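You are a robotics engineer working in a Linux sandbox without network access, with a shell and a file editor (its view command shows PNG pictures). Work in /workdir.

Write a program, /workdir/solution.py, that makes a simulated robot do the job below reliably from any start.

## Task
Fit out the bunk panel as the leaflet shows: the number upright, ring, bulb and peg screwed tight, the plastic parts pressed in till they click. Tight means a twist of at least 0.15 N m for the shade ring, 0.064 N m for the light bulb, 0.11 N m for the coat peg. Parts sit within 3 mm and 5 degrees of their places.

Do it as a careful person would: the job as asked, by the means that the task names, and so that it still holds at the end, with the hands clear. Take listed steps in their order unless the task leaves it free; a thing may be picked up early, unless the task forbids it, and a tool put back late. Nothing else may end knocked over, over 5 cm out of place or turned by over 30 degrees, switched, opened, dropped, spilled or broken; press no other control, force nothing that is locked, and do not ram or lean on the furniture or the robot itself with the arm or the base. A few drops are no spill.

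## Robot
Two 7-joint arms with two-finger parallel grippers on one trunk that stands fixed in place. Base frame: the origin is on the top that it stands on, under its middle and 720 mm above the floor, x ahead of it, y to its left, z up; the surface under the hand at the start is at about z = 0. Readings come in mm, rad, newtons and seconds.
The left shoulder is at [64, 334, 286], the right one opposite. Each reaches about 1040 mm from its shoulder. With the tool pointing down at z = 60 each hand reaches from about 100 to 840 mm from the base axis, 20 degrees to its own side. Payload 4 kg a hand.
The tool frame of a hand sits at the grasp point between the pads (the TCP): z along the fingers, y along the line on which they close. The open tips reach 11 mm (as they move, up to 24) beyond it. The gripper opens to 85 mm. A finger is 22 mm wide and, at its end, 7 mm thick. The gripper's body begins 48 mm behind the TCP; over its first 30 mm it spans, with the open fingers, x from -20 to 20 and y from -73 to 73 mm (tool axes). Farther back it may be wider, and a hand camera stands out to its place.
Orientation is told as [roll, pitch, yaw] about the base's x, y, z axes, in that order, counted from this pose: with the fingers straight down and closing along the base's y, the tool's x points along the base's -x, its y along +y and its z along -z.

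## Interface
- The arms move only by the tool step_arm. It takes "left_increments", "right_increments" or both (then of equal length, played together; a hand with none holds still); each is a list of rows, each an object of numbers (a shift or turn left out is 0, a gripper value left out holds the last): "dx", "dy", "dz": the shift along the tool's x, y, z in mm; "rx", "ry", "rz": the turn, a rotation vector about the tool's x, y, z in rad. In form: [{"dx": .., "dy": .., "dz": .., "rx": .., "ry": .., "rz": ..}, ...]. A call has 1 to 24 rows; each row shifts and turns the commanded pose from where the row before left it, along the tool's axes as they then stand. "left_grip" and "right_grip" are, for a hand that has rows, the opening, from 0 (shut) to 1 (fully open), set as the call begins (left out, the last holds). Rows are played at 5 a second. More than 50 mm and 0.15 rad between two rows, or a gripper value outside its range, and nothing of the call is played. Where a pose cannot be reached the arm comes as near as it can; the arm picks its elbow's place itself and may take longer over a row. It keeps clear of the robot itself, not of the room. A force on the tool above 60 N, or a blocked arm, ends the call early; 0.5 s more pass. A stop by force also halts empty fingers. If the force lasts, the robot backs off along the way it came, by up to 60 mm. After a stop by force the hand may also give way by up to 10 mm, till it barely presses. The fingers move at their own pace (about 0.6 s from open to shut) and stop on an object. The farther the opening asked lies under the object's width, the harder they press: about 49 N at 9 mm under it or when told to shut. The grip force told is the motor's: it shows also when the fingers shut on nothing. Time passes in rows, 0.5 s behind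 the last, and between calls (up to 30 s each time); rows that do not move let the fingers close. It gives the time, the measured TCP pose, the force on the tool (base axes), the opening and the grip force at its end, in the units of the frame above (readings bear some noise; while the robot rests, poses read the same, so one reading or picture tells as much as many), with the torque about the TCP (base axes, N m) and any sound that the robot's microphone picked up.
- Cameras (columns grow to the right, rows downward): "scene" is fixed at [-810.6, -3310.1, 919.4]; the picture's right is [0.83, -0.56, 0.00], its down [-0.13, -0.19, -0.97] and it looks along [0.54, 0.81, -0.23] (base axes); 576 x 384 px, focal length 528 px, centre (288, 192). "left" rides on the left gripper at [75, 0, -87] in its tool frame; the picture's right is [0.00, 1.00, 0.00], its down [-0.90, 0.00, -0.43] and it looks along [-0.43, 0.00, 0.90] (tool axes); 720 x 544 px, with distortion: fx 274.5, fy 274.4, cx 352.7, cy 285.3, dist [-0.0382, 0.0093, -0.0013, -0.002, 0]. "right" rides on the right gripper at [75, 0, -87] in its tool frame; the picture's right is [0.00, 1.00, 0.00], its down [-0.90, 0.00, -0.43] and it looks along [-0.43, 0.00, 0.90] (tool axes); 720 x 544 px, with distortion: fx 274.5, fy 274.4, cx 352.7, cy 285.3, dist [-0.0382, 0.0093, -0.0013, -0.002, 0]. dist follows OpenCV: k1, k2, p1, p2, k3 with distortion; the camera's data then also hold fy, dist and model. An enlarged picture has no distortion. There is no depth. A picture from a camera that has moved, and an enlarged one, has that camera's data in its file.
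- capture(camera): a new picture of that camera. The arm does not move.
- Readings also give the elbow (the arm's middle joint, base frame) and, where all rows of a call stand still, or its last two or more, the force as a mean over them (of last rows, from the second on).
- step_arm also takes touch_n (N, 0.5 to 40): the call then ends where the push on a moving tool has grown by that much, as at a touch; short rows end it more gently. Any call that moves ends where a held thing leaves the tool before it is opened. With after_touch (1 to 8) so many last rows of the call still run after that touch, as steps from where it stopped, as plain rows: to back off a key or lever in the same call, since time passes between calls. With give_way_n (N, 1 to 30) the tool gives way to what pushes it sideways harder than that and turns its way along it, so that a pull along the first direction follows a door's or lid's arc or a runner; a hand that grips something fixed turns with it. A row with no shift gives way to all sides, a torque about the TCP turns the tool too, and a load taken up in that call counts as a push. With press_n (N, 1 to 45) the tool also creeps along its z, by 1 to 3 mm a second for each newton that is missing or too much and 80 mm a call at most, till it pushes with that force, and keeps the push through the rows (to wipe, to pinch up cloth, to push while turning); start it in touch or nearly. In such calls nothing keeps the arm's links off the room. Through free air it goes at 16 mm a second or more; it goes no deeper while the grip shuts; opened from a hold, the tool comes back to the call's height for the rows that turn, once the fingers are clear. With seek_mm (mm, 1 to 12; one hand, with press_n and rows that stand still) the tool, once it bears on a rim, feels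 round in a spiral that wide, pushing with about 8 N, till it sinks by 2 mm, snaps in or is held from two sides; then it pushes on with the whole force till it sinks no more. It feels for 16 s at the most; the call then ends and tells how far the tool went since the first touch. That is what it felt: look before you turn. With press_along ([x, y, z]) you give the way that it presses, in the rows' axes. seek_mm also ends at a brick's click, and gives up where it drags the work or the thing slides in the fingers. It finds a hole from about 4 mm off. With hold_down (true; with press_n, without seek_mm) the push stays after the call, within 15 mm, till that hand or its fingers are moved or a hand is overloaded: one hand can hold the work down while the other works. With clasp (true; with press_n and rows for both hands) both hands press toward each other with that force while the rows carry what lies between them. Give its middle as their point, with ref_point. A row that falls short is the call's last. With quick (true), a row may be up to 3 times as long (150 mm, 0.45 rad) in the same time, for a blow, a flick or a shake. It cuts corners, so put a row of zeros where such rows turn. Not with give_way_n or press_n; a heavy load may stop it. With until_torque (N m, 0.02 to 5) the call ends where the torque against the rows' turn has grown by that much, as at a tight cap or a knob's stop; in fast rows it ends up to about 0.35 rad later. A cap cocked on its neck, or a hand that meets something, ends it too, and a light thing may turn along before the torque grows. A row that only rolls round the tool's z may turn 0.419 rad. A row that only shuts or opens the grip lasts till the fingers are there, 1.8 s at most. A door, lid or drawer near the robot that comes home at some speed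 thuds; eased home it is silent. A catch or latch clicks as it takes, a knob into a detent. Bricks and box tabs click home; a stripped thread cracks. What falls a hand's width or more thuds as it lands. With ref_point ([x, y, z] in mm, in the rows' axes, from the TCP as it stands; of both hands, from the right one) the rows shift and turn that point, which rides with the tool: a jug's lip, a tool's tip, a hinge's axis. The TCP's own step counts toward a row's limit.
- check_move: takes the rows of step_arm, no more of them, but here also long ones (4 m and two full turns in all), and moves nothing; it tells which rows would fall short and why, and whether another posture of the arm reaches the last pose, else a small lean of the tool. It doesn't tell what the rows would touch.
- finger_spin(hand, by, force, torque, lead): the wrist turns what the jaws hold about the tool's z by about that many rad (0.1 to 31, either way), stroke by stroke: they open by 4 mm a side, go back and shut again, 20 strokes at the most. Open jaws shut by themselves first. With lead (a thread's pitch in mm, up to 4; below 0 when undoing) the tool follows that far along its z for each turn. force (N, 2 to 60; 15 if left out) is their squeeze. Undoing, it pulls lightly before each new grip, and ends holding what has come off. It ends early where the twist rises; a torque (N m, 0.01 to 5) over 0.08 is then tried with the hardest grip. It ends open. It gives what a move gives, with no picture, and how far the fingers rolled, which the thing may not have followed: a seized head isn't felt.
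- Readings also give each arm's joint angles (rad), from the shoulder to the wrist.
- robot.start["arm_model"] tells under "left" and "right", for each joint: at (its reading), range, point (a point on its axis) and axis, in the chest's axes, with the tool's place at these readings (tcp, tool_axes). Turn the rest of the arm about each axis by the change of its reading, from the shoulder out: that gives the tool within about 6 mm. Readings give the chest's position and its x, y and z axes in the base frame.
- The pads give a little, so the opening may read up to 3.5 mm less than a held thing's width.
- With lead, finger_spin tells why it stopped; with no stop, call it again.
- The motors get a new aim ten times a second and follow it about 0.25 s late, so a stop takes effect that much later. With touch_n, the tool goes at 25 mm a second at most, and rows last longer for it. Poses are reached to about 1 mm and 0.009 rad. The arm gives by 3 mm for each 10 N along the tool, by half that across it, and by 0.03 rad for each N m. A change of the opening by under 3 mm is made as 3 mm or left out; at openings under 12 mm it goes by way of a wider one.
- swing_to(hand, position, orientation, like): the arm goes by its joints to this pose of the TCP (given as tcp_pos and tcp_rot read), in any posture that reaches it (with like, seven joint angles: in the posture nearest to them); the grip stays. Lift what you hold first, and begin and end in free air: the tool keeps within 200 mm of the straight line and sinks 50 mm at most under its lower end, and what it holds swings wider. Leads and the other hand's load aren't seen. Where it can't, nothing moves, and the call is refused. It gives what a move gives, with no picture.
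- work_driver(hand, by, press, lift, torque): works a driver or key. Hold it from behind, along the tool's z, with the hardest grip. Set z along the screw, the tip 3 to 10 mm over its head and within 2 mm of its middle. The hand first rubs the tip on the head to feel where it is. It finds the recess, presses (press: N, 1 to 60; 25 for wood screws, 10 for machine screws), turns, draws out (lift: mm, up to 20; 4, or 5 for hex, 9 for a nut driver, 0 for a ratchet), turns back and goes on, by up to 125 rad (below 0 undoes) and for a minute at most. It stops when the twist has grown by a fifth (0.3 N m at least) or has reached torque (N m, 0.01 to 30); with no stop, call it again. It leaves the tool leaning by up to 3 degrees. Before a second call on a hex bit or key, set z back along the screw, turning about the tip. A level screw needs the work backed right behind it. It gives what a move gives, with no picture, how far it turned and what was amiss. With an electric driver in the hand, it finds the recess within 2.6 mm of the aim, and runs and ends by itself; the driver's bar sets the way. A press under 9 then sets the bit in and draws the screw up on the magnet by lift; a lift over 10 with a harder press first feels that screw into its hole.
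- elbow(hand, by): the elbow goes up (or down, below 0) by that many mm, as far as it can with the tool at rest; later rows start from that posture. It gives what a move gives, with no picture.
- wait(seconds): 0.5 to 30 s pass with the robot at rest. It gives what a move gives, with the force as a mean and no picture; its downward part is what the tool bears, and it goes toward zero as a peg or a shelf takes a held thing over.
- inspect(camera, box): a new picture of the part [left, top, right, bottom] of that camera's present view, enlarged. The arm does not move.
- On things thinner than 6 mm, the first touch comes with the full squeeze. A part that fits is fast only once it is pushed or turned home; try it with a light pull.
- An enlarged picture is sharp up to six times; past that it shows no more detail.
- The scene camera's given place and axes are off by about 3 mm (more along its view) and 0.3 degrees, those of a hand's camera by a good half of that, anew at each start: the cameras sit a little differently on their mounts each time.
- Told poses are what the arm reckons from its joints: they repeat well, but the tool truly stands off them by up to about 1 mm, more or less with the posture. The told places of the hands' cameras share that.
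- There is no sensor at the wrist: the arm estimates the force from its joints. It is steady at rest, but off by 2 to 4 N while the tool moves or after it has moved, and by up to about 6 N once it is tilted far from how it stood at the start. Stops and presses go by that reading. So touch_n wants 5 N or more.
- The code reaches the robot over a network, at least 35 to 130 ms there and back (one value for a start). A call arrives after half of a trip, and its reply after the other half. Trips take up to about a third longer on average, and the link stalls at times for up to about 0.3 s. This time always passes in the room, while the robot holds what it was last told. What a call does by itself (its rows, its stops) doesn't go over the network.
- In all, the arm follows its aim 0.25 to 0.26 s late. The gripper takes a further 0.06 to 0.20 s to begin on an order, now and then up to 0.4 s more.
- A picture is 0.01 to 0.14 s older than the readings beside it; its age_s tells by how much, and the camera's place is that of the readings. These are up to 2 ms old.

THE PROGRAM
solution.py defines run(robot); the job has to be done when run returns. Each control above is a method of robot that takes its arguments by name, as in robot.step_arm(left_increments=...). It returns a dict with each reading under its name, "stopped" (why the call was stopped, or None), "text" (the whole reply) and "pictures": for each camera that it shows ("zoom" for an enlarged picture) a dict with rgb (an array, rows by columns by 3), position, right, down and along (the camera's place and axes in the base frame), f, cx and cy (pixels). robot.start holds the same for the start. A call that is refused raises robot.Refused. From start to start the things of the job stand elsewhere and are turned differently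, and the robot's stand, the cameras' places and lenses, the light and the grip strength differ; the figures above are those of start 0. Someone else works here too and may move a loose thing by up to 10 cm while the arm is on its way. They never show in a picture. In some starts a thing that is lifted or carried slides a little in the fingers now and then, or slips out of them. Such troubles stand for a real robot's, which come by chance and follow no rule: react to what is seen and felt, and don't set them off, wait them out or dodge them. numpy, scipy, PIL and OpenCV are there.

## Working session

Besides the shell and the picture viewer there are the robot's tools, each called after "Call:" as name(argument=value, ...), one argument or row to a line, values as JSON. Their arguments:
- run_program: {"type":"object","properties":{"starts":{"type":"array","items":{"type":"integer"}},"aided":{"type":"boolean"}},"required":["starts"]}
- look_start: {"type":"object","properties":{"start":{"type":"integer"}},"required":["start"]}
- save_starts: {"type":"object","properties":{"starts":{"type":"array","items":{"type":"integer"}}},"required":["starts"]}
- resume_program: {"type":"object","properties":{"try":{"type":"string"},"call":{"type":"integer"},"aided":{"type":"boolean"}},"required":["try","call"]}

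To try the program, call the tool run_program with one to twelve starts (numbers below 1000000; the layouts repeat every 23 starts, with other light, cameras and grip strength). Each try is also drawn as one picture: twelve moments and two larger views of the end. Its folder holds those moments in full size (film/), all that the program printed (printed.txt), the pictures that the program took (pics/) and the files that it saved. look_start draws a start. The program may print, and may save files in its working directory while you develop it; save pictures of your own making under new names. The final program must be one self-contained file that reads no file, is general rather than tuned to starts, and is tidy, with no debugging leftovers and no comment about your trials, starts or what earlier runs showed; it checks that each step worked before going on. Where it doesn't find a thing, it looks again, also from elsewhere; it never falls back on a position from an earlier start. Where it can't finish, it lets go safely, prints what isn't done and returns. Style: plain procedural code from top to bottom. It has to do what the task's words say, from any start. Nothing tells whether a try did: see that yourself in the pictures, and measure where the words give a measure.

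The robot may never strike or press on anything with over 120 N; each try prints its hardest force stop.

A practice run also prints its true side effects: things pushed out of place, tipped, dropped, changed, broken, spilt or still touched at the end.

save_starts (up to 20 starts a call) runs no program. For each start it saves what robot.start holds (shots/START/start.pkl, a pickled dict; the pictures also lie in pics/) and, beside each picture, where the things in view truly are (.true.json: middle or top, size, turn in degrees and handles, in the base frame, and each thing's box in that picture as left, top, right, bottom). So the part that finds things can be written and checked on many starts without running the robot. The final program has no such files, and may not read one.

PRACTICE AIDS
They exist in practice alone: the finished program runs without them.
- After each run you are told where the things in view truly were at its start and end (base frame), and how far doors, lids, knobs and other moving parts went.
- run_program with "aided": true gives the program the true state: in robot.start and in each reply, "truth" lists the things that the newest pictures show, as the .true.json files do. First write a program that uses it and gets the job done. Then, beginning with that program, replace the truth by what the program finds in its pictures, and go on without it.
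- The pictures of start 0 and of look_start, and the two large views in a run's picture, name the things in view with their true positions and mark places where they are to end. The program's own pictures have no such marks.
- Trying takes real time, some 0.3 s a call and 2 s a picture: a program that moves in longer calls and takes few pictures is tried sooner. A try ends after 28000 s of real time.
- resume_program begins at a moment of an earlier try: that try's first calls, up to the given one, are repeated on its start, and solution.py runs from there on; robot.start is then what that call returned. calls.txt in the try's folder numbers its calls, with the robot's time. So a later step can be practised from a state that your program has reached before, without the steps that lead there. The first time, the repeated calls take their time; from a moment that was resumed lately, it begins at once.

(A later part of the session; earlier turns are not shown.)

```bash
cd /workdir; cat src/h_handle.py
```

```text
# ---------------------------------------------------------------- finding a part again

def level_at(job, point):
    """The height of the top on which a loose part at this point lies."""
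    for base, half, top in (("panel", (150, 100), PANEL_TOP), ("block", (122, 72), 18.0)):
        if base in job.places and np.all(np.abs(apply(inverse(job.places[base]), point)[:2]) < half):
            return top
    return 0.0


def settled(job, name, pose):
    """The pose let down on the top under the part, if it seems to rest on that."""
    model = SHAPES[name]
    gap = apply(pose, model.corners)[:, 2].min() - level_at(job, apply(pose, model.middle))
    return shift(z=-gap) @ pose if abs(gap) < 2.5 else pose


def in_seat(job, name):
    """Whether a part stands sunk in its seat, some way at least."""
    pose, seat = job.places[name], job.places["panel"] @ SEATS[name][0]
    return (tilt(pose) < 0.2 and np.linalg.norm((pose - seat)[:2, 3]) < 5
            and pose[2, 3] < seat[2, 3] + sunk(job, name, seat) - 4)


def note_place(job, name, pose):
    """Note where a thing is. The fitted parts go with the panel."""
    for rider in job.fitted if name == "panel" else ():
        job.places[rider] = pose @ inverse(job.places[name]) @ job.places[rider]
    job.places[name] = pose


def seen_again(job, name, picture):
    """Measure a thing near its known place. Tells whether it is still there."""
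    model, old, others = SHAPES[name], job.places[name], scenery(job, name)
    middle, guesses = apply(old, model.middle), [old]
    if name not in IN_BLOCK or tilt(old) > 0.2:
        guesses.append(search(model, [picture], others, [middle[:2]], level_at(job, middle))[0])
    pose, agreement = max((measure(model, settled(job, name, guess), [picture], STEADY, others, reach=5.0)
                           for guess in guesses if guess is not None), key=lambda entry: entry[1])
    there = agreement > 0.55 and np.linalg.norm(apply(pose, model.middle) - middle) < 30
    if there:
        job.places[name] = nearest_twin(name, pose, old)
    return there


def believable(job, name, pose):
    """1 for a pose at which a part rests on something, less where it would float, and 0 off the table or in it."""
    points = apply(pose, SHAPES[name].edges[:, 0])
    if not on_table(points) or points[:, 2].min() < -5:
        return 0.0
    return 1.0 if min(points[:, 2].min(), clearance(job, points, np.zeros(len(points)), [name])) < 5 else 0.6


def best_match(job, name, pictures, expected=None):
    """Where views from several sides show a thing, lying anyhow or standing in its seat. Gives a pose and a score.

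    Views that were aimed at an expected pose say less about places far from it.
    """
    model, others = SHAPES[name], scenery(job, name, *(job.fitted if name == "panel" else ()))
    found = [search(model, pictures, others)]
    if name in SEATS:
        seat = job.places["panel"] @ SEATS[name][0]
        guesses = [shift(z=z) @ seat for z in np.arange(0, sunk(job, name, seat), 5)]
        guesses += [] if expected is None else [expected]
        found += [(pose, 0.85 * score * believable(job, name, pose))
                  for pose, score in search_in_space(model, pictures, others, guesses)]
    if expected is not None:
        found = [(pose, score / 2 if score and distance(pose, expected) > 170 else score) for pose, score in found]
    return leading(found, 1)[0]


def found_near(job, name, pose):
    """Look for a thing round this pose, from three sides. Tells whether it was found."""
    point = apply(pose, SHAPES[name].middle) * [1, 1, 0] + 30 * Z
    directions = [Z] + [sight_line(heading, 1.05) for heading in np.arange(8) * np.pi / 4]
    pictures = [look_at(job, name, point, directions, 270, 170) for _ in range(3)]
    found, score = best_match(job, name, pictures, pose)
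    in_slot = name in IN_BLOCK and score > 0 and tilt(found) < 0.2 and confirmed(job, name, found, pictures) is not None
    sure = in_slot or score > SURE - 0.025 * job.setbacks
    if sure:
        note_place(job, name, nearest_twin(name, found, pose))
    return sure


def find_again(job, name):
    """Look for a thing round its last known place, and failing that all over the table."""
    if name != "frame":
        job.read.discard(name)
    if name in job.places and found_near(job, name, job.places[name]):
        return
    for x in (300, 230, 370):
        pose, score = best_match(job, name, survey(job, x))
        if score > FOUND / 2 and found_near(job, name, pose):
            return
    raise Trouble(f"the {name} was not found")


def look_from_aside(job, name):
    """Learn from a low view which end of a module is its face, or how the holder's plug is turned."""
    pose = job.places[name]
    headings = np.arctan2(pose[1, 2], pose[0, 2]) + np.array([0, 0.4, -0.4] if name in MODULES else [0, 0.8, 1.6, 2.4])
    directions = [sight_line(heading + back, elevation) for elevation in (0.75, 0.87, 1.0)
                  for heading in headings for back in (0, np.pi)]
    picture = look_at(job, name, apply(pose, (15 if name in MODULES else 8) * Z), directions, 200, 50)
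    if not seen_again(job, name, picture):
        return find_again(job, name)
    turned = (turned_by_face if name in MODULES else turned_by_plug)(job.places[name], picture)
    if turned is not None:
        job.places[name] = turned
        job.read.add(name)


# ---------------------------------------------------------------- taking a part

def ways_out(job, name):
    """Shifts that would slide a loose part away from what stands round it, the most promising first."""
    pose, model = job.places[name], SHAPES[name]
    middle, outline, ways = apply(pose, model.middle), apply(pose, model.edges[::3, 0]), []
    level, radii = level_at(job, middle), np.zeros(len(outline))
    for heading in np.arange(16) * np.pi / 8 if clearance(job, outline, radii, [name]) > -4 else ():
        way = 60 * sight_line(heading, 0)
        rooms = [clearance(job, outline + share * way, radii, [name, "panel", "block"] if level else [name])
                 for share in np.linspace(0, 1, 7)]
        if min(rooms) > min(rooms[0], 2) - 1.5 and on_table(outline + 1.5 * way):
            to_bare_spot = min((np.linalg.norm((middle + way)[:2] - spot) for spot in job.spots), default=0)
            from_before = min(np.linalg.norm(middle + way - before) for before in job.cornered[name])
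            over_edge = level_at(job, middle + 1.3 * way) != level
            ways.append((way, np.mean(rooms) - 0.2 * to_bare_spot + from_before - 25 * over_edge))
    return [way for way, _ in leading(ways, 16)]


def drag(job, name):
    """Draw a part that the fingers can't get round into the open, with their shut tips pressed on its top."""
    pose, model = job.places[name], SHAPES[name]
    plumb = apply(pose, model.middle) + np.arange(60)[:, None] * Z
    top = plumb[np.flatnonzero(outside(model, apply(inverse(pose), plumb)) < 1).max(initial=0)]
    tools = [(hand, shift(*top + 11 * np.sin(lean) * Z) @ turn(Z, yaw) @ turn(Y, lean) @ DOWN @ shift(z=-tip_reach(0)))
             for hand, yaw, lean in product(HANDS, np.arange(12) * np.pi / 6, (0, 0.35, -0.35, 0.7, -0.7))]
    for way in ways_out(job, name):
        costs = [sum(awkwardness(job, hand, shift(*share * way) @ tool, (0,), name) for share in (0, 0.5, 1))
                 + 3 * lean_of(tool) for hand, tool in tools]
        if min(costs) < np.inf:
            hand, tool = tools[np.argmin(costs)]
            travel(job, hand, tool @ shift(z=-APPROACH))
            set_fingers(job, hand, 0)
            go(job, hand, shift(z=8) @ tool, pace=15)
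            move(job, hand, shift(z=-6) @ tool, pace=3, touch_n=6)
            move(job, hand, shift(*way) @ tool_pose(job, hand), pace=4, press_n=7,
                 press_along=(tool[:3, :3].T @ -Z).tolist())
            job.places[name] = shift(*way) @ pose
            go(job, hand, shift(z=20) @ tool_pose(job, hand), pace=8)
            return back_off(job, hand)


def approach(job, name):
    """Bring a hand before a part, ready to take it. Gives the plan."""
    for _ in range(7):
        for needed in (name, "stand") if name == "bulb" else (name,):
            if needed not in job.places:
                find_again(job, needed)
        if name == "holder" and in_seat(job, name):
            job.places[name][:3, :3] = job.places["panel"][:3, :3]
            job.read.add(name)
        pose = job.places[name]
        unread = abs(pose[2, 2]) < 0.7 if name in MODULES else name == "holder" and tilt(pose) < 0.2
        if unread and name not in job.read:
            look_from_aside(job, name)
            continue
        plan = plan_fitting(job, name, pose) or plan_staging(job, name, pose)
        if plan is None:
            job.cornered.setdefault(name, []).append(apply(pose, SHAPES[name].middle))
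            if len(job.cornered[name]) > 1:
                drag(job, name)
            raise Trouble(f"no way to take the {name}")
        travel(job, plan.hand, pose @ plan.grip @ shift(z=-APPROACH))
        picture = take_picture(job, plan.hand, apply(pose, SHAPES[name].corners), 20)
        if not seen_again(job, name, picture):
            find_again(job, name)
            continue
        found = job.places[name]
        if name == "tile" and tilt(found) < 0.2:
            found = turned_by_number(found, picture)
        if name in MODULES and abs(found[2, 2]) > 0.7:
            found = turned_by_face(found, picture)
        if name == "bulb" and tilt(found) < 0.3:
            found = leaning_in_stand(job, found, picture)
        if name == "holder" and max(tilt(pose), tilt(found)) < 0.2:
            found[:3, :3] = pose[:3, :3]
        if found is None:
            raise Trouble(f"the marks on the {name} could not be read")
        job.places[name] = found
        if distance(pose, found) < 8 and angle_between(pose, found) < 0.2:
            return plan
    raise Trouble(f"the {name} could not be lined up")


def back_off(job, hand):
    go(job, hand, tool_pose(job, hand) @ shift(z=-APPROACH), pace=15)


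def holding(job):
    held = job.held
    return (held is not None and abs(finger_gap(job, held.hand) - held.width) < 2.5
            and job.readings[held.hand + "_grip_force"] > 4)


def held_pose(job):
    return tool_pose(job, job.held.hand) @ inverse(job.held.grip)


def sunk(job, name, pose):
    """How far a part at this pose has to rise to come clear of other things."""
    outline = np.vstack([SHAPES[name].edges[:, 0], SHAPES[name].corners])
    points = apply(pose, np.vstack([outline, outline * Z]))
    return next((z for z in range(99) if clearance(job, points + (z + 1) * Z, np.zeros(len(points)), [name]) > 0.9), 0)


def lift(job, height):
    """Draw the held part straight up till it is this far clear."""
    hand = job.held.hand
    go(job, hand, shift(z=sunk(job, job.held.name, held_pose(job)) + height) @ tool_pose(job, hand), pace=8)


def take(job, name, plan):
    """Close the fingers on a part and lift it."""
    hand, pose = plan.hand, job.places[name]
    tool = pose @ plan.grip
    move(job, hand, tool @ shift(z=5 - APPROACH), opening=plan.opening)
    stopped = move(job, hand, tool, pace=5, touch_n=9)["stopped"]
    if not stopped:
        set_fingers(job, hand, plan.width - (6 if name == "bulb" else 12))
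    if stopped or abs(finger_gap(job, hand) - plan.width) > 3.5:
        set_fingers(job, hand, plan.opening)
        go(job, hand, tool @ shift(z=-APPROACH), pace=15)
        raise Trouble(f"the fingers missed the {name}")
    job.held = SimpleNamespace(name=name, hand=hand, width=finger_gap(job, hand), origin=job.places.pop(name),
                               grip=inverse(pose) @ tool_pose(job, hand))
    job.at_work = name
    lift(job, 20)


# ---------------------------------------------------------------- placing a part

IN_FINGERS = np.array([3, 0.5, 2.5, 0.02, 0.1, 0.02])


def still_held(job):
    if not holding(job):
        raise Trouble(f"the {job.held.name} slipped out")


def measure_held(job, picture):
    """Measure how the held part sits in the fingers, where it may have slid or swivelled.

    A globe looks the same at any slant, so a fit of the bulb counts the more, the more of its cap shows.
    """
    held, others = job.held, scenery(job)
    model, tool, expected = SHAPES[held.name], tool_pose(job, held.hand), held_pose(job)
    pads = apply(expected, GRIPPING[held.name].sides[0][0][:3, 3])

    def shown(pose):
        return visible_edges(model, pose, picture, others)[2].sum() + 1 if held.name == "bulb" else 1

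    def fitted(guess, share, doubt):
        pose, agreement = measure(model, guess, [picture], IN_FINGERS * share, others, axes=tool, reach=7.0 * share)
        return pose, agreement * min(1.1, shown(pose) / shown(expected)) - doubt

    found = [fitted(expected, share, 0.0) for share in (0.4, 1.0)]
    if max(score for _, score in found) < 0.6:
        slips = [about(pads, turn(tool[:3, 1], swivel)) for swivel in (-0.6, -0.4, -0.2, 0.2, 0.4, 0.6)]
        slips += [shift(*(x * tool[:3, 0] + z * tool[:3, 2])) for x in (-14, -7, 0, 7, 14) for z in (0, 7, 14)]
        found += [fitted(slip @ expected, 1.0, 0.15) for slip in slips]
    pose, score = leading(found, 1)[0]
    if score < 0.3:
        raise Trouble(f"the {held.name} was not seen in the fingers")
    held.grip = inverse(pose) @ tool


def assembly(job):
    """A model of the panel with the parts that are fitted."""
    parts = [(SHAPES[name], inverse(job.places["panel"]) @ job.places[name]) for name in ("panel", *job.fitted)]
    edges = [model.edges @ pose[:3, :3].T + np.outer([1, 0, 0, 0], pose[:3, 3]) for model, pose in parts]
    return SimpleNamespace(edges=np.vstack(edges), middle=SHAPES["panel"].middle,
                           solids=[solid(apply(pose, body.points)) for model, pose in parts for body in model.solids])


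def measure_base(job, base, picture, slack):
    """Measure the panel or the stand, which may be about `slack` mm off its known place."""
    model, riders = (assembly(job), job.fitted) if base == "panel" else (SHAPES[base], [])
    others = scenery(job, base, *riders) + ([(SHAPES[job.held.name], held_pose(job))] if job.held else [])
    level = shift(*job.places[base][:2, 3]) @ turn(Z, heading_of(job.places[base]))
    spread = np.array([slack, slack, 0.8, 0.002, 0.002, slack / 200])
    pose, agreement = measure(model, level, [picture], spread, others, reach=1 + 2 * slack)
    if agreement < 0.45:
        job.doubted.add(base)
        raise Trouble(f"the {base} was not seen")
    note_place(job, base, pose)


def line_up(job, base, seats, height):
    """Hold the part this high over one of its seats, as a picture shows both. Gives that seat's pose."""
    held = job.held

    def tool_for(seat):
        return shift(z=height) @ base_pose(job, base) @ seat @ held.grip

    seat = seats[0]
    for _ in range(4):
        travel(job, held.hand, tool_for(seat))
        still_held(job)
        corners = SHAPES[held.name].corners
        picture = take_picture(job, held.hand, np.vstack([apply(held_pose(job), corners),
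                                                          apply(base_pose(job, base) @ seat, corners)]), 35)
        measure_held(job, picture)
        if base is not None:
            measure_base(job, base, take_picture(job, held.hand) if base == "panel" else picture, 4.0)
            measure_base(job, base, picture, 0.7)
        here = tool_pose(job, held.hand)
        seat = min(seats, key=lambda seat: angle_between(here, tool_for(seat))
                   + 10 * (posture(job, held.hand, tool_for(seat)) is None))
        if distance(here, tool_for(seat)) < 4 and angle_between(here, tool_for(seat)) < 0.08:
            return base_pose(job, base) @ seat
    raise Trouble(f"the {held.name} could not be lined up")


def hover(job, goal, height):
    """Hold the part this high over its goal, as exactly as the arm can."""
    tool = shift(z=height) @ goal @ job.held.grip
    for slack in (0.2, 1.2):
        if distance(tool_pose(job, job.held.hand), tool) > slack:
            move(job, job.held.hand, tool, pace=4)


def height_over(job, goal):
    return held_pose(job)[2, 3] - goal[2, 3]


def lower(job, length):
    """Lower the held part by this much, or till it bears."""
    hand = job.held.hand
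    move(job, hand, shift(z=-length) @ tool_pose(job, hand), pace=2.5, touch_n=7)


def press(job, hand, force, rows=6, **options):
    """Push straight down with this force."""
    along = tool_pose(job, hand)[:3, :3].T @ -Z
    play(job, hand, [{}] * rows, press_n=force, press_along=along.tolist(), **(options or {"give_way_n": 3}))


def bring_down(job, base, seats, height):
    """Bring the held part down to this height over one of its seats, or till it bears there. Gives that seat's pose.

    Where it sticks on the way or meets the rim of a hole, a light push or a search by feel lets it in.
    """
    held = job.held
    rim = max(sunk(job, held.name, base_pose(job, base) @ seats[0]), 4)
    bearing = THREADS[held.name].start if held.name in THREADS and base == "panel" else max(height, 0)
    for askew in (0, 0, 4, -4, 8, -8) if held.name == "holder" and base else (0, 0, 0):
        goal = line_up(job, base, seats, rim + 8)
        hover(job, goal @ turn(Z, np.radians(askew)), rim + 2)
        lower(job, height_over(job, goal) - height)
        still_held(job)
        if rim > 6 and height_over(job, goal) > bearing + 2.5:
            press(job, held.hand, 12)
            if height_over(job, goal) > rim - 2.5:
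                press(job, held.hand, 10, seek_mm=4)
            press(job, held.hand, 3, 4)
        if bearing - 6 < height_over(job, goal) < max(rim - 2.5, 6):
            return goal
        go(job, held.hand, shift(z=rim + 8 - height_over(job, goal)) @ tool_pose(job, held.hand), pace=5)
    raise Trouble(f"the {held.name} met something")


def let_go(job, spare):
    """Open the fingers, note where the part is left, and back off."""
    held = job.held
    job.places[held.name], job.held = held_pose(job), None
    set_fingers(job, held.hand, held.width + spare)
    back_off(job, held.hand)


def set_down(job, base, seat):
    """Stand or lay the held part at this pose on the stand or, with no base, on the table."""
    name, goal = job.held.name, bring_down(job, base, [seat], -1)
    if height_over(job, goal) > 4:
        lower(job, height_over(job, goal) + 1)
    let_go(job, 18)
    job.places[name] = goal
```

```bash
cd /workdir; cat src/i_fit.py; cat dev/log.py; cat dev/e40.py
```

```text
# ---------------------------------------------------------------- fitting

CLICKING = ("holder", "frame", *MODULES, "cover", "tile")
CATCH_HEIGHT = 4.0


def press_home(job, hand, most):
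    """Press harder and harder, up to this force or till there is a click, and ease off again."""
    force = 0
    while force < most and job.at_work not in job.fast:
        force += 15
        press(job, hand, force)
    if force == 45 and job.at_work not in job.fast:
        move(job, hand, shift(z=-3) @ tool_pose(job, hand), pace=1)
    for easier in (30, 18, 9, 3):
        if easier < force:
            press(job, hand, easier, 4)


def press_on_top(job, hand, name):
    """Press a part with the finger tips, unless it has clicked already."""
    for _ in range(2):
        if name in job.fast:
            return
        pose, gap, job.at_work = job.places[name], 40 if name == "cover" else 0, name
        point = apply(pose, [BAY_PITCH / 2 * (name == "frame"), 0, SHAPES[name].corners[:, 2].max()])
        tools = [shift(*point) @ turn(Z, heading_of(pose) + yaw) @ DOWN @ shift(z=-tip_reach(gap))
                 for yaw in np.arange(0, 2 * np.pi, np.pi if name in ("frame", "cover") else np.pi / 6)]
        tool = min(tools, key=lambda tool: angle_between(tool, tool_pose(job, hand))
                   + min(awkwardness(job, hand, shift(z=3) @ tool, (gap,), name), 99))
        set_fingers(job, hand, gap)
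        travel(job, hand, shift(z=14) @ tool)
        move(job, hand, shift(z=-12) @ tool, pace=3, touch_n=7)
        press_home(job, hand, 45)
        go(job, hand, shift(z=APPROACH) @ tool, pace=15)
    if name not in job.fast:
        raise Trouble(f"the {name} did not click")


def screw(job, goal):
    """Let the held part stand on its thread, take it squarely and turn it till it is tight.

    If it binds early or doesn't get tight, it is undone again.
    """
    name, hand, width = job.held.name, job.held.hand, job.held.width
    thread, rolled, stopped = THREADS[name], 0.0, ""
    job.places[name], job.held = shift(z=thread.start) @ goal, None
    set_fingers(job, hand, width + 9)
    side = shift(*job.places[name][:3, 3]) @ turn(Z, heading_of(tool_pose(job, hand) @ DOWN))
    go(job, hand, grip_pose(side, 0, -GRIPPING[name].tips, width), pace=4)
    for _ in range(4):
        if not stopped:
            reply = call(job, "finger_spin", hand=hand, by=20.0, force=20.0, torque=thread.twist, lead=thread.pitch)
            rolled, stopped = rolled + abs(reply.get("fingers rolled", 0)), reply["stopped"] or ""
    if "twist" in stopped and rolled > 3 * np.pi:
        job.fast.add(name)
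    elif "nothing" not in stopped:
        call(job, "finger_spin", hand=hand, by=-min(rolled + 6, 31), force=40.0, lead=-thread.pitch)
    set_fingers(job, hand, width + 12)
    back_off(job, hand)
    if name not in job.fast:
        raise Trouble(f"the {name} did not screw on")


def meets_catch(job, goal):
    """Whether the held module, brought down to where a catch would stop it, bears on one."""
    if height_over(job, goal) < CATCH_HEIGHT + 1:
        return False
    press(job, job.held.hand, 10)
    press(job, job.held.hand, 3, 4)
    return height_over(job, goal) > 2


def reject_frame(job):
    """Put the held module back, and note that the frame has to be taken out and turned round."""
    job.places["frame"] = job.places["frame"] @ turn(Z, np.pi)
    job.read.add("frame")
    job.fast.discard("frame")
    job.fitted.remove("frame")
    lift(job, 12)
    set_down(job, None, job.held.origin)


def check_seated(job, name, hand):
    """Make sure from a picture that a part sits in its place, and note it as fitted."""
    picture = take_picture(job, hand, apply(job.places[name], SHAPES[name].corners), 45)
    measure_base(job, "panel", take_picture(job, hand), 4.0)
    measure_base(job, "panel", picture, 0.7)
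    goal = min((job.places["panel"] @ seat for seat in seats_for(job, name)),
               key=lambda seat: angle_between(seat, job.places[name]))
    pose, agreement = measure(SHAPES[name], shift(z=2) @ goal, [picture], np.array([1, 1, 3, 0.03, 0.03, 0.03]),
                              scenery(job, name))
    if name not in job.fast and (agreement < 0.5 or distance(pose, goal) > 4 or tilt(pose) > 0.09):
        raise Trouble(f"the {name} does not sit in its place")
    note_fitted(job, name, goal)


def note_fitted(job, name, pose):
    job.places[name] = job.places["panel"] @ SEATS[name][0] if name == "frame" else pose
    job.fitted.append(name)


def seat_part(job, seat):
    """Put the held part in its seat and make it fast.

    The frame looks the same both ways round, but a module meets a catch only in its own bay. So the frame is
    left loose till the first module has shown that it lies the right way round.
    """
    name, hand = job.held.name, job.held.hand
    height = {"frame": 0, MODULES[0]: CATCH_HEIGHT}.get(name, -4)
    goal = bring_down(job, "panel", [seat, *seats_for(job, name)], height)
    if name in THREADS:
        screw(job, goal)
    elif name == "frame":
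        let_go(job, 9)
    elif name == MODULES[0]:
        if not meets_catch(job, goal):
            return reject_frame(job)
        let_go(job, 9)
        press_on_top(job, hand, "frame")
        press_on_top(job, hand, name)
    elif name in CLICKING:
        press_home(job, hand, 30)
        let_go(job, 9)
        press_on_top(job, hand, name)
    else:
        press_home(job, hand, 15)
        if height_over(job, goal) > 3:
            press_home(job, hand, 30)
        let_go(job, 9)
    check_seated(job, name, hand)


def free_hand(job):
    """Put back what is held, or note where it was lost, and leave the hand clear."""
    held = job.held
    if holding(job) and held.name not in job.fast:
        try:
            lift(job, 12)
            return set_down(job, None, held.origin)
        except Trouble as trouble:
            print(f"The {held.name} is let down where it is: {trouble}.")
    if job.held is not None:
        if holding(job):
            lower(job, held_pose(job)[2, 3] + 50)
        let_go(job, 12)


def recover(job, name):
    """After a trouble, empty the hand and see where things are."""
    if job.held is not None:
        job.doubted.add(job.held.name)
        free_hand(job)
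    for thing in [thing for thing in SHAPES if thing in job.doubted | {name} and thing not in job.fast]:
        job.doubted.discard(thing)
        find_again(job, thing)


def fit(job, name):
    """Take a part and bring it a step nearer to being fitted."""
    if name in job.fast:
        return note_fitted(job, name, job.places["panel"] @ SEATS[name][0])
    plan = approach(job, name)
    take(job, name, plan)
    if plan.base == "panel":
        seat_part(job, plan.seat)
    else:
        set_down(job, plan.base, plan.seat)


def fit_all(job):
    """Fit the parts in the leaflet's order. Stops at one that won't go on."""
    goes, troubled = dict.fromkeys(SEATS, 0), False
    while len(job.fitted) < len(SEATS):
        name = next(name for name in SEATS if name not in job.fitted)
        goes[name] += 1
        if goes[name] > 14:
            return
        job.setbacks = min(max(0, goes[name] - 3), 4)
        try:
            if troubled:
                recover(job, name)
            troubled = False
            fit(job, name)
        except (Trouble, job.robot.Refused) as trouble:
            print(f"Trying again: {trouble}.")
            troubled = True


def finish(job):
    """Let go, take the hands clear and tell what is left to do."""
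    try:
        if job.held is not None:
            free_hand(job)
        for hand in HANDS:
            travel(job, hand, PARKED[hand])
    except (Trouble, job.robot.Refused) as trouble:
        print(f"The arms are not parked: {trouble}.")
    left = [name for name in SEATS if name not in job.fitted or name == "frame" and name not in job.fast]
    print("Not fitted: " + ", ".join(left) + "." if left else "All parts are fitted.")


def begin(robot):
    job = SimpleNamespace(
        robot=robot, readings=dict(robot.start), arms=robot.start["arm_model"],
        chest=np.array(robot.start["chest position"]), random=np.random.default_rng(0),
        camera_error={hand: np.eye(4) for hand in HANDS},
        lenses={hand: lens_of(robot.start["pictures"][hand]) for hand in HANDS},
        eyes=[],  # where the pictures were taken from
        places={},  # the pose of each thing that isn't in a hand
        spots=[],  # bare spots on the table
        read=set(),  # parts whose hidden way round is known
        doubted=set(),  # things that may not be at their places
        cornered={},  # the places at which the fingers could not get round a part
        fitted=[],  # parts that sit in their seats
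        fast=set(),  # parts that have clicked or are screwed tight
        held=None, at_work=None, setbacks=0)
    job.parked = {hand: arm_spheres(job, hand, pose, hand_spheres(85)[-7:], posture(job, hand, pose))
                  for hand, pose in PARKED.items()}
    job.mount = {hand: inverse(tool_pose(job, hand)) @ camera_pose(robot.start["pictures"][hand]) for hand in HANDS}
    return job


def run(robot):
    job = begin(robot)
    try:
        first_look(job)
        fit_all(job)
    except (Trouble, robot.Refused) as trouble:
        print(f"Stopped: {trouble}.")
    finish(job)


# ================= development only
import warnings; warnings.simplefilter("ignore")
import time as _time, traceback as _tb, pickle as _pickle, os as _os
_LOG=open('log.txt','w'); _N=[0]; _K=[0]; _T=[0.0]
def note(*a):
    print('[%d %.0f]'%(_N[0],_T[0]),*a,file=_LOG,flush=True)
def _fmt(T):
    if T is None: return 'None'
    e=Rotation.from_matrix(T[:3,:3]).as_euler('xyz',degrees=True); return '(%.1f %.1f %.1f | %.1f %.1f %.1f)'%(*T[:3,3],*e)
_call=call
def call(job,control,**k):
    _N[0]+=1
    hand=k.get('hand') or ('left' if 'left_increments' in k else 'right')
    opts={a:(round(b,3) if isinstance(b,float) else b) for a,b in k.items() if not a.endswith('increments') and a not in('hand','position','orientation','like','press_along')}
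    try: r=_call(job,control,**k)
    except Exception as e:
        note('  REFUSED',control,opts,e); raise
    _T[0]=r['time']
    extra={a:b for a,b in r.items() if not a.startswith(('left','right','chest','head')) and a not in('text','time','pictures','stopped','truth') and b}
    rel=''
    if job.held is not None and 'panel' in job.places: rel=' part'+_fmt(inverse(job.places['panel'])@held_pose(job))
    quiet=control=='swing_to' or not opts
    note('    .' if quiet and not r['stopped'] and not extra else '   ',control,hand[0],len(k.get(hand+'_increments',[])),opts,'->',r[hand+'_tcp_pos'],'F',r[hand+'_wrist_force'],'M',r[hand+'_torque'],'gap',r[hand+'_finger_gap'],r[hand+'_grip_force'],rel,(r['stopped'] or '')[:100].replace('the force on the tool changed by as much as was asked','touch').split(';')[0],{a:b for a,b in extra.items() if not a.startswith('stopped')} or '')
    if control=='finger_spin' or 'seek_mm' in k or 'sound' in r['text'] or 'click' in r['text']:
        note('      TEXT',' | '.join(l for l in r['text'].split('\n') if not l.startswith(('left_','right_','chest','time'))))
    return r
_take_picture=take_picture
def take_picture(job,hand,*a,**k):
    _N[0]+=1; p=_take_picture(job,hand,*a,**k); p.n=_N[0]; note('    . picture',hand[0],'f %.0f'%p.f); return p
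def _overlay(tag,pic,items,others=()):
    im=np.ascontiguousarray(pic.rgb[:,:,::-1].astype(np.uint8))
    for m,T in items:
        P,n,w=visible_edges(m,T,pic,[o for o in others if o[0] is not m or distance(o[1],T)>1])
        for p,ww in zip(project(pic,apply(T,P)),w):
            cv2.circle(im,tuple((p*8).round().astype(int).tolist()),5,(255,0,255) if ww==1 else (0,255,255),-1,cv2.LINE_AA,3)
    cv2.imwrite('o%03d_%s.jpg'%(pic.n,tag.replace(' ','_')),im,[1,88])
_measure=measure; _LAST=[0]
def measure(*a,**k):
    r=_measure(*a,**k); _LAST[0]=max(_LAST[0],r[1]); return r
def _traced(name,after=None,before=None):
    f=globals()[name]
    def g(job,*a,**k):
        t=_time.process_time(); _LAST[0]=0
        b=before(job,*a) if before else None
        try: r=f(job,*a,**k)
        except Trouble as e:
            note(name,'TROUBLE',e); raise
        if after: note(name,after(job,r,b,*a),'cpu %.1f'%(_time.process_time()-t))
        return r
    globals()[name]=g
def _plan(job,r,b,name,pose):
    if r is None: return name+' None'
    g=base_pose(job,r.base)@r.seat
    return '%s %s cost %.1f open %.0f lean %.0f/%.0f base %s from %s to %s'%(name,r.hand,r.cost,r.opening,np.degrees(lean_of(pose@r.grip)),np.degrees(lean_of(g@r.grip)),r.base,_fmt(pose),_fmt(g))
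for _f in ('take','line_up','set_down','seat_part','recover','travel'): _traced(_f,None)
_traced('look_from_aside',lambda job,r,b,name:'%s %s %s'%(name,name in job.read,_fmt(job.places[name])))
_pf=plan_fitting
_traced('plan_staging',_plan)
def _seen(job,r,b,name,pic):
    _overlay('seen_'+name,pic,[(SHAPES[name],job.places[name])],scenery(job,name))
    return '%s %s agree %.2f %s -> %s'%(name,r,_LAST[0],_fmt(b),_fmt(job.places[name]))
_traced('seen_again',_seen,lambda job,name,pic:job.places[name])
def _held(job,r,b,pic):
    _overlay('held_'+job.held.name,pic,[(SHAPES[job.held.name],held_pose(job))],scenery(job))
    return '%s agree %.2f change in tool %s'%(job.held.name,_LAST[0],_fmt(shift(*(inverse(job.held.grip)-inverse(b))[:3,3])@turn(Z,0)@_rot(inverse(job.held.grip)@b)))
def _rot(T):
    T=T.copy(); T[:3,3]=0; return T
_traced('measure_held',_held,lambda job,pic:job.held.grip)
def _base(job,r,b,base,pic,slack):
    h=[(SHAPES[job.held.name],held_pose(job))] if job.held else []
    _overlay('base_'+(job.held.name if h else ''),pic,h+[(assembly(job) if base=='panel' else SHAPES[base],job.places[base])],h+scenery(job,base,*(job.fitted if base=='panel' else [])))
    return '%s agree %.2f change %s'%(base,_LAST[0],_fmt(inverse(b)@job.places[base]))
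_traced('measure_base',_base,lambda job,base,pic,slack:job.places[base])
_traced('approach',lambda job,r,b,name:_plan(job,r,b,name,job.places[name]))
_traced('find_again',lambda job,r,b,name:name+_fmt(job.places[name]))
_traced('first_look',lambda job,r,b:'\n'+'\n'.join('   %s %s'%(k,_fmt(v)) for k,v in job.places.items())+'\n'+str({h:_fmt(e) for h,e in job.camera_error.items()})+' missing %s'%[k for k in SHAPES if k not in job.places])
def _save(job,tag):
    d={k:v for k,v in vars(job).items() if k not in('robot','readings')}
    _pickle.dump(d,open('job_%03d_%s.pkl'%(_N[0],tag.replace(' ','_')),'wb'))
_fit=fit
def fit(job,name):
    note('=====',name); _save(job,name); return _fit(job,name)
_run=run
def run(robot):
    try: _run(robot)
    except Exception: note(_tb.format_exc()); print(_tb.format_exc().strip().split('\n')[-1])
def _lw(job,r,b,hand,goal,spheres,margin):
    if r is None: return 'None'
    return '%d poses z %s'%(len(r),' '.join('%.0f'%p[2,3] for p in r[::max(1,len(r)//8)]))
_traced('low_way',_lw)
_POSE=[None]
_measure2=measure
def measure(*a,**k):
    r=_measure2(*a,**k); _POSE[0]=(r,a); return r
_check_seated=check_seated
def check_seated(job,name,hand):
    try: return _check_seated(job,name,hand)
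    finally:
        (pose,ag),a=_POSE[0]
        if a[0] is SHAPES[name]:
            note('seated',name,'%.2f'%ag,_fmt(inverse(shift(z=-2)@a[1])@pose)); _overlay('seated_'+name,a[2][0],[(SHAPES[name],pose)],scenery(job,name))
_print=print
def print(*a,**k):
    if 'file' not in k: note('PRINT',*a)
    _print(*a,**k)

_search,_sis,_RES=search,search_in_space,{}
def search(*a,**k):
    r=_search(*a,**k); _RES['table']=r; return r
def search_in_space(*a,**k):
    r=_sis(*a,**k); _RES['space']=leading(r,1)[0]; return r
def _bm(job,r,b,name,pics,exp=None):
    _save(job,'match_'+name)
    if r[0] is not None:
        for p in pics[-3:]: _overlay('match_'+name,p,[(SHAPES[name],r[0])],scenery(job,name))
    return '%s %s '%(name,[p.n for p in pics])+' '.join('%s %.2f %s'%(k,v[1],_fmt(v[0])) for k,v in _RES.items())+' => %.2f'%r[1]
_traced('best_match',_bm,lambda job,*a:_RES.clear())

# ---- stress test of the recovery: parts are let fall during a carry
import sys as _sys
_DUE=set(); _rng=[None]; _SUM=[]
CHANCE={'holder':.5,'shade':.3,'ring':.5,'bulb':.3,'frame':.4,'cover':.4,'peg':.4,'tile':.4,'ledge':1.0,**{n:.25 for n in MODULES},**{n:.7 for n in BRACKETS}}
_play=play
def play(job,hand,rows,opening=None,**o):
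    if job.held is not None and job.held.name in _DUE and _sys._getframe(1).f_code.co_name=='creep' and len(rows)>5:
        _DUE.discard(job.held.name); k=int(_rng[0].integers(2,len(rows)-2))
        _play(job,hand,rows[:k]); note('FORCED DROP',job.held.name,_fmt(held_pose(job)))
        _play(job,hand,rows[k:k+3],min(85,job.held.width+(8 if job.held.name=='frame' else 14)))
        _SUM.append('v'); raise Trouble('forced drop')
    return _play(job,hand,rows,opening,**o)
_traced('drag',lambda job,r,b,name:'%s %s -> %s'%(name,_fmt(b),_fmt(job.places[name])),lambda job,name:job.places[name])
GROUPS=[['holder','shade','ring','bulb'],['frame',*MODULES,'cover'],['peg'],['tile'],[*BRACKETS,'ledge']]
def fit_group(job,names):
    goes,troubled=dict.fromkeys(names,0),False
    while any(n not in job.fitted for n in names):
        name=next(n for n in names if n not in job.fitted); goes[name]+=1
        if goes[name]==1: _SUM.append(' '+name[:4])
        if goes[name]>14: _SUM.append('FAILED'); return
        job.setbacks=min(max(0,goes[name]-3),4)
        try:
            if troubled: recover(job,name)
            troubled=False; fit(job,name); _SUM.append('+')
        except (Trouble,job.robot.Refused) as t:
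            note('PRINT',t); troubled=True; _SUM.append('x'*('forced' not in str(t)))
def _run(robot):
    job=begin(robot); first_look(job)
    _rng[0]=np.random.default_rng(int(abs(job.places['panel'][0,3])*1e4))
    _DUE.update(n for n in SEATS if _rng[0].random()<CHANCE[n])
    for g in GROUPS:
        fit_group(job,g)
        if job.held is not None: free_hand(job)
    _print(''.join(_SUM)); finish(job)
```

```bash
cd /workdir; python3 dev/lg.py 029_start76 > /tmp/l76.txt; grep -n "FORCED\|PRINT\|drag\|best_match" /tmp/l76.txt | cut -c1-230 | tail -60
```

```text
377:1236  best_match left bracket [1226,1229,1233,1236] table 0.00 None space 0.29 (297.4 544.6 16.5 | -18 -7.1 85.6) => 0.25
378:1243  best_match left bracket [1239,1241,1243] table 0.00 None space 0.08 (295.1 541.3 17.6 | -17.4 -2.6 87.6) => 0.07
379:1260  best_match left bracket [1246,1248,1251,1255,1257,1260] table 0.00 None space 0.32 (250.2 575.1 -8.6 | 23.7 -7 -88.3) => 0.20
380:1267  best_match left bracket [1263,1265,1267] table 0.00 None space 0.16 (306.4 566.1 60.9 | 7 6.4 -179) => 0.08
384:1277  best_match left bracket [1273,1275,1277] table 0.00 None space 0.09 (245.8 537.5 36.7 | -50.9 75.3 -57.7) => 0.07
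385:1294  best_match left bracket [1280,1283,1286,1288,1291,1294] table 0.00 None space 0.21 (316.6 518.1 12.9 | 58.5 -0.5 -127.4) => 0.18
386:1302  best_match left bracket [1297,1300,1302] table 0.00 None space 0.08 (247.2 559 64.2 | 28 -2.9 107.7) => 0.06
387:1315  best_match left bracket [1305,1308,1312,1315] table 0.00 None space 0.20 (301.2 520.8 73 | 58.5 11.9 -178.2) => 0.16
388:1322  best_match left bracket [1318,1320,1322] table 0.00 None space 0.08 (270.4 579.6 58.3 | 24.6 -31.7 103.1) => 0.06
389:1339  best_match left bracket [1325,1327,1330,1334,1336,1339] table 0.00 None space 0.26 (283.6 549 6 | -2.9 -24.8 83.7) => 0.22
390:1346  best_match left bracket [1342,1344,1346] table 0.00 None space 0.07 (308 561.7 29.4 | 79.1 14.9 -78.1) => 0.06
393:1346  PRINT the left bracket was not found
394:1354  best_match left bracket [1349,1351,1354] table 0.00 None space 0.13 (317.2 542.8 37.8 | -88.4 3.6 88.1) => 0.11
395:1372  best_match left bracket [1357,1360,1363,1366,1369,1372] table 0.00 None space 0.20 (321.3 546.9 51.1 | 85.4 -60.8 -59.4) => 0.17 cpu 5.1
396:1379  best_match left bracket [1374,1377,1379] table 0.00 None space 0.08 (311 498.7 7.6 | -36.5 51.7 101.5) => 0.07
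397:1392  best_match left bracket [1382,1385,1389,1392] table 0.00 None space 0.27 (317.9 541.2 36.1 | 90.4 11.3 -93.7) => 0.23
398:1399  best_match left bracket [1395,1397,1399] table 0.00 None space 0.07 (244.6 547.4 46.2 | -0.4 -78.1 179.7) => 0.06
399:1416  best_match left bracket [1402,1404,1407,1411,1413,1416] table 0.00 None space 0.28 (298.5 543.2 -4.4 | -27.6 -14.4 89.4) => 0.22 cpu 5.1
400:1423  best_match left bracket [1419,1421,1423] table 0.00 None space 0.08 (305.1 569.5 48.5 | -48.8 -30.4 109.2) => 0.06
403:1423  PRINT the left bracket was not found
404:1431  best_match left bracket [1426,1428,1431] table 0.00 None space 0.16 (310 541 -4.1 | 80 -5.7 -88.5) => 0.07
405:1449  best_match left bracket [1434,1437,1440,1443,1446,1449] table 0.00 None space 0.23 (255.6 549.9 61.5 | -52.3 4.3 -86.2) => 0.20
406:1455  best_match left bracket [1451,1453,1455] table 0.00 None space 0.08 (282.2 543.1 15.7 | 3.3 -47.4 -87.6) => 0.07
407:1468  best_match left bracket [1458,1461,1465,1468] table 0.00 None space 0.25 (317.5 551.6 78 | 107.4 11.6 -87.3) => 0.22
408:1476  best_match left bracket [1471,1473,1476] table 0.00 None space 0.16 (307.1 565.4 61.3 | 9.7 6.5 -178.5) => 0.11
409:1493  best_match left bracket [1479,1481,1484,1488,1490,1493] table 0.00 None space 0.26 (290.3 560 67.5 | -2.7 -26.3 94.5) => 0.21
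410:1500  best_match left bracket [1496,1498,1500] table 0.00 None space 0.09 (302.5 562.1 31.9 | -33.3 -21.6 98.8) => 0.07
413:1500  PRINT the left bracket was not found
414:1508  best_match left bracket [1503,1505,1508] table 0.00 None space 0.14 (316 545.5 32.7 | -80.5 5.5 92.3) => 0.12
415:1526  best_match left bracket [1511,1514,1517,1520,1523,1526] table 0.00 None space 0.23 (245.7 552.9 83.5 | -80.4 4.9 -92.2) => 0.20 cpu 5.7
416:1533  best_match left bracket [1528,1530,1533] table 0.00 None space 0.08 (236.5 538.9 16.3 | -93.8 79.8 -115.6) => 0.07
417:1546  best_match left bracket [1536,1539,1543,1546] table 0.00 None space 0.25 (320.3 552 71.9 | 102.2 -2.5 -91.3) => 0.22
418:1554  best_match left bracket [1550,1552,1554] table 0.00 None space 0.10 (248.6 553.3 60.2 | -95.4 1.9 -103.4) => 0.09
419:1571  best_match left bracket [1557,1559,1562,1566,1568,1571] table 0.00 None space 0.26 (298.2 542.9 2.8 | -21.3 -9.6 87.5) => 0.22 cpu 5.5
420:1578  best_match left bracket [1574,1576,1578] table 0.00 None space 0.07 (281.5 568.7 55.4 | 12.8 -21.2 98.8) => 0.06 cpu 5
423:1578  PRINT the left bracket was not found
424:1586  best_match left bracket [1581,1583,1586] table 0.00 None space 0.14 (227.8 499 8.3 | 27.1 8.5 105.5) => 0.12
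425:1604  best_match left bracket [1589,1592,1595,1598,1601,1604] table 0.00 None space 0.22 (317.5 518 11.9 | 60.2 0.5 -126.8) => 0.17 cpu 5.1
426:1611  best_match left bracket [1606,1609,1611] table 0.00 None space 0.08 (242.3 545.8 50 | -88.2 -68.9 -89.7) => 0.07
427:1624  best_match left bracket [1614,1617,1621,1624] table 0.00 None space 0.27 (296.6 543.3 17.3 | -17.5 -5.3 85.7) => 0.23
428:1633  best_match left bracket [1628,1630,1633] table 0.00 None space 0.14 (300.6 607.5 99.7 | 95.8 -7 1.3) => 0.09
429:1650  best_match left bracket [1636,1638,1641,1645,1647,1650] table 0.00 None space 0.26 (301.1 533.3 54.8 | 135 29.5 -79.7) => 0.22 cpu 5.6
430:1657  best_match left bracket [1653,1655,1657] table 0.00 None space 0.07 (300.2 514.9 27.2 | -35.2 -29.6 47.9) => 0.06
433:1657  PRINT the left bracket was not found
434:1665  best_match left bracket [1660,1662,1665] table 0.00 None space 0.14 (246 541.1 43.2 | -86.2 19.6 -96.1) => 0.12
435:1683  best_match left bracket [1668,1671,1674,1677,1680,1683] table 0.00 None space 0.15 (319.1 545.1 62.6 | -92.4 4.8 90.1) => 0.13 cpu 5.6
436:1690  best_match left bracket [1685,1688,1690] table 0.00 None space 0.09 (317.9 547.3 58.2 | -90.1 1.1 88.8) => 0.08
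437:1702  best_match left bracket [1693,1695,1699,1702] table 0.00 None space 0.22 (307.5 536.3 47.8 | 76.7 5.5 -105) => 0.19
438:1710  best_match left bracket [1705,1707,1710] table 0.00 None space 0.08 (309.8 539.4 43.2 | 71 0 -90.8) => 0.07
439:1727  best_match left bracket [1713,1715,1718,1722,1724,1727] table 0.00 None space 0.30 (303.6 543.4 15 | -29.1 -7.1 90.1) => 0.25 cpu 5.5
440:1734  best_match left bracket [1730,1732,1734] table 0.00 None space 0.08 (281.6 565.9 54 | 17.8 -18.7 98.1) => 0.06
443:1734  PRINT the left bracket was not found
444:1742  best_match left bracket [1737,1739,1742] table 0.00 None space 0.12 (237.3 577.6 32.1 | -179.9 5.4 91.4) => 0.08
445:1760  best_match left bracket [1745,1748,1751,1754,1757,1760] table 0.00 None space 0.21 (263.2 553.2 56.4 | 121.7 32.9 72.7) => 0.17 cpu 5.4
446:1767  best_match left bracket [1762,1765,1767] table 0.00 None space 0.08 (247.1 505.4 26 | -84.2 -49.7 -67.3) => 0.07
447:1780  best_match left bracket [1770,1773,1777,1780] table 0.00 None space 0.24 (317.5 539.2 44.8 | -82.7 -18.4 86.8) => 0.21
448:1787  best_match left bracket [1783,1785,1787] table 0.00 None space 0.16 (302.9 601.3 84 | 79.2 -6.3 1.3) => 0.08
449:1805  best_match left bracket [1790,1793,1796,1800,1802,1805] table 0.00 None space 0.28 (281.6 536.1 1.4 | 1.4 0.3 82.6) => 0.24 cpu 5.8
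450:1812  best_match left bracket [1808,1810,1812] table 0.00 None space 0.09 (286.3 539.9 4.3 | -3.8 -1.2 88) => 0.07
458:1833  PRINT Not fitted: left bracket,right bracket,ledge.
```

```bash
cd /workdir; python3 dev/lg.py 029_start41 > /tmp/l41.txt; grep -n "FORCED\|PRINT\|drag\|best_match" /tmp/l41.txt | cut -c1-230 | tail -60
```

```text
24:81  drag holder (472.8 158.1 30 | 127.4 -49.8 -14.3) -> (449.9 102.7 30 | 127.4 -49.8 -14.3)
26:81  PRINT no way to take the holder
27:88  best_match holder [83,85,88] table 0.33 (451.2 104.9 29.9 | -180 67 104.4) space 0.50 (451.4 104.8 30 | -126.7 49.3 164.6) => 0.43 cpu 5
60:176  FORCED DROP shade (380.2 155.4 38.5 | -0.1 -0.3 92.5)
64:177  PRINT forced drop
65:186  best_match shade [181,184,186] table 0.00 None space 0.53 (369.8 160.2 19 | -8.7 -25.1 19.9) => 0.45
72:195  PRINT the fingers missed the shade
73:201  best_match shade [197,199,201] table 0.00 None space 0.59 (369.4 159 19 | 11.3 -24 -25.8) => 0.50
81:212  PRINT the fingers missed the shade
82:222  best_match shade [214,220,222] table 0.00 None space 0.52 (369.9 160.7 19.2 | -0.9 -26.8 1.6) => 0.44
128:324  best_match bulb [319,322,324] table 0.50 (192 -62.6 6.8 | 0 71 155) space 0.58 (192.2 -62.5 7.3 | -14.5 70.8 139.8) => 0.50
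154:377  FORCED DROP frame (362.8 70.4 37.9 | -0.5 -0.3 -108)
158:378  PRINT forced drop
159:387  best_match frame [383,385,387] table 0.24 (565.8 -425.3 16.2 | 180 0 0) space 0.63 (368.7 84.3 24.6 | 0.1 -0.3 77.7) => 0.54
190:464  best_match frame [455,458,464] table 0.15 (137.5 -116.5 0.7 | 0 -0.1 -74.3) space 0.58 (359.5 142.6 17.9 | -0.6 -8 -89.7) => 0.49
223:541  FORCED DROP blue module (178.4 119.9 32.8 | -43.4 89.9 106.1)
227:542  PRINT forced drop
228:550  best_match blue module [546,548,550] table 0.43 (173 118 13.3 | 6.7 89.8 163.2) space 0.51 (172.9 118 13.1 | 5.6 89.1 162) => 0.43
338:813  best_match right bracket [809,811,813] table 0.37 (304.2 597.1 1.3 | 0 0 -99.5) space 0.42 (306.4 594.3 4.6 | 0.8 -2.3 -101.2) => 0.37
343:821  FORCED DROP right bracket (274.5 303.8 98.6 | -0.3 0 -93.7)
347:822  PRINT forced drop
348:832  best_match right bracket [827,830,832] table 0.00 None space 0.51 (296.4 275.9 29.4 | -162.7 89.9 115.1) => 0.43 cpu 5
353:832  PRINT no way to take the right bracket
354:841  best_match right bracket [835,838,841] table 0.00 None space 0.49 (296.4 276.1 29.1 | -127 89.8 150.8) => 0.42
358:841  drag right bracket (296.4 276.1 29.1 | -127 89.8 150.8) -> (296.4 276.1 29.1 | -127 89.8 150.8)
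360:841  PRINT no way to take the right bracket
361:849  best_match right bracket [843,846,849] table 0.00 None space 0.47 (296.3 276 29.4 | -148.7 89.7 129.1) => 0.40
365:849  drag right bracket (296.3 276 29.4 | -148.7 89.7 129.1) -> (296.3 276 29.4 | -148.7 89.7 129.1)
367:849  PRINT no way to take the right bracket
368:857  best_match right bracket [851,854,857] table 0.00 None space 0.49 (296 276 28.6 | -45.4 89.6 -127.6) => 0.42 cpu 5.3
372:857  drag right bracket (296 276 28.6 | -45.4 89.6 -127.6) -> (296 276 28.6 | -45.4 89.6 -127.6)
374:857  PRINT no way to take the right bracket
375:865  best_match right bracket [859,862,865] table 0.00 None space 0.47 (296.3 275.9 28.5 | -48.7 89.5 -130.8) => 0.40
379:865  drag right bracket (296.3 275.9 28.5 | -48.7 89.5 -130.8) -> (296.3 275.9 28.5 | -48.7 89.5 -130.8)
381:865  PRINT no way to take the right bracket
382:873  best_match right bracket [867,870,873] table 0.00 None space 0.48 (296.2 275.9 28.6 | -52.5 89.6 -134.6) => 0.41 cpu 5
386:873  drag right bracket (296.2 275.9 28.6 | -52.5 89.6 -134.6) -> (296.2 275.9 28.6 | -52.5 89.6 -134.6)
388:873  PRINT no way to take the right bracket
389:881  best_match right bracket [875,878,881] table 0.00 None space 0.49 (296.1 275.8 28.5 | -23.7 89.4 -105.8) => 0.42 cpu 5.1
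393:881  drag right bracket (296.1 275.8 28.5 | -23.7 89.4 -105.8) -> (296.1 275.8 28.5 | -23.7 89.4 -105.8)
395:881  PRINT no way to take the right bracket
396:889  best_match right bracket [883,886,889] table 0.00 None space 0.44 (296.2 275.9 29.3 | -132.8 89.5 145) => 0.38 cpu 5.3
400:889  drag right bracket (296.2 275.9 29.3 | -132.8 89.5 145) -> (296.2 275.9 29.3 | -132.8 89.5 145)
402:889  PRINT no way to take the right bracket
403:897  best_match right bracket [891,894,897] table 0.00 None space 0.49 (296.1 275.9 28.8 | -39.9 89.7 -122) => 0.41 cpu 5.5
407:897  drag right bracket (296.1 275.9 28.8 | -39.9 89.7 -122) -> (296.1 275.9 28.8 | -39.9 89.7 -122)
409:897  PRINT no way to take the right bracket
410:905  best_match right bracket [899,902,905] table 0.00 None space 0.48 (296.2 276 29.2 | -94.1 89.7 -176.2) => 0.41 cpu 5.2
414:905  drag right bracket (296.2 276 29.2 | -94.1 89.7 -176.2) -> (296.2 276 29.2 | -94.1 89.7 -176.2)
416:905  PRINT no way to take the right bracket
417:913  best_match right bracket [907,910,913] table 0.00 None space 0.47 (296.2 275.9 29.2 | -70.7 89.8 -152.9) => 0.40 cpu 5.4
421:913  drag right bracket (296.2 275.9 29.2 | -70.7 89.8 -152.9) -> (296.2 275.9 29.2 | -70.7 89.8 -152.9)
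423:913  PRINT no way to take the right bracket
424:921  best_match right bracket [915,918,921] table 0.00 None space 0.46 (296.4 275.9 29.8 | -156.5 89.7 121.1) => 0.39
428:921  drag right bracket (296.4 275.9 29.8 | -156.5 89.7 121.1) -> (296.4 275.9 29.8 | -156.5 89.7 121.1)
430:921  PRINT no way to take the right bracket
431:929  best_match right bracket [923,926,929] table 0.00 None space 0.47 (296.2 276.1 29 | -82.1 89.8 -164.3) => 0.40
435:929  drag right bracket (296.2 276.1 29 | -82.1 89.8 -164.3) -> (296.2 276.1 29 | -82.1 89.8 -164.3)
437:929  PRINT no way to take the right bracket
438:932  PRINT Not fitted: right bracket,ledge.
```

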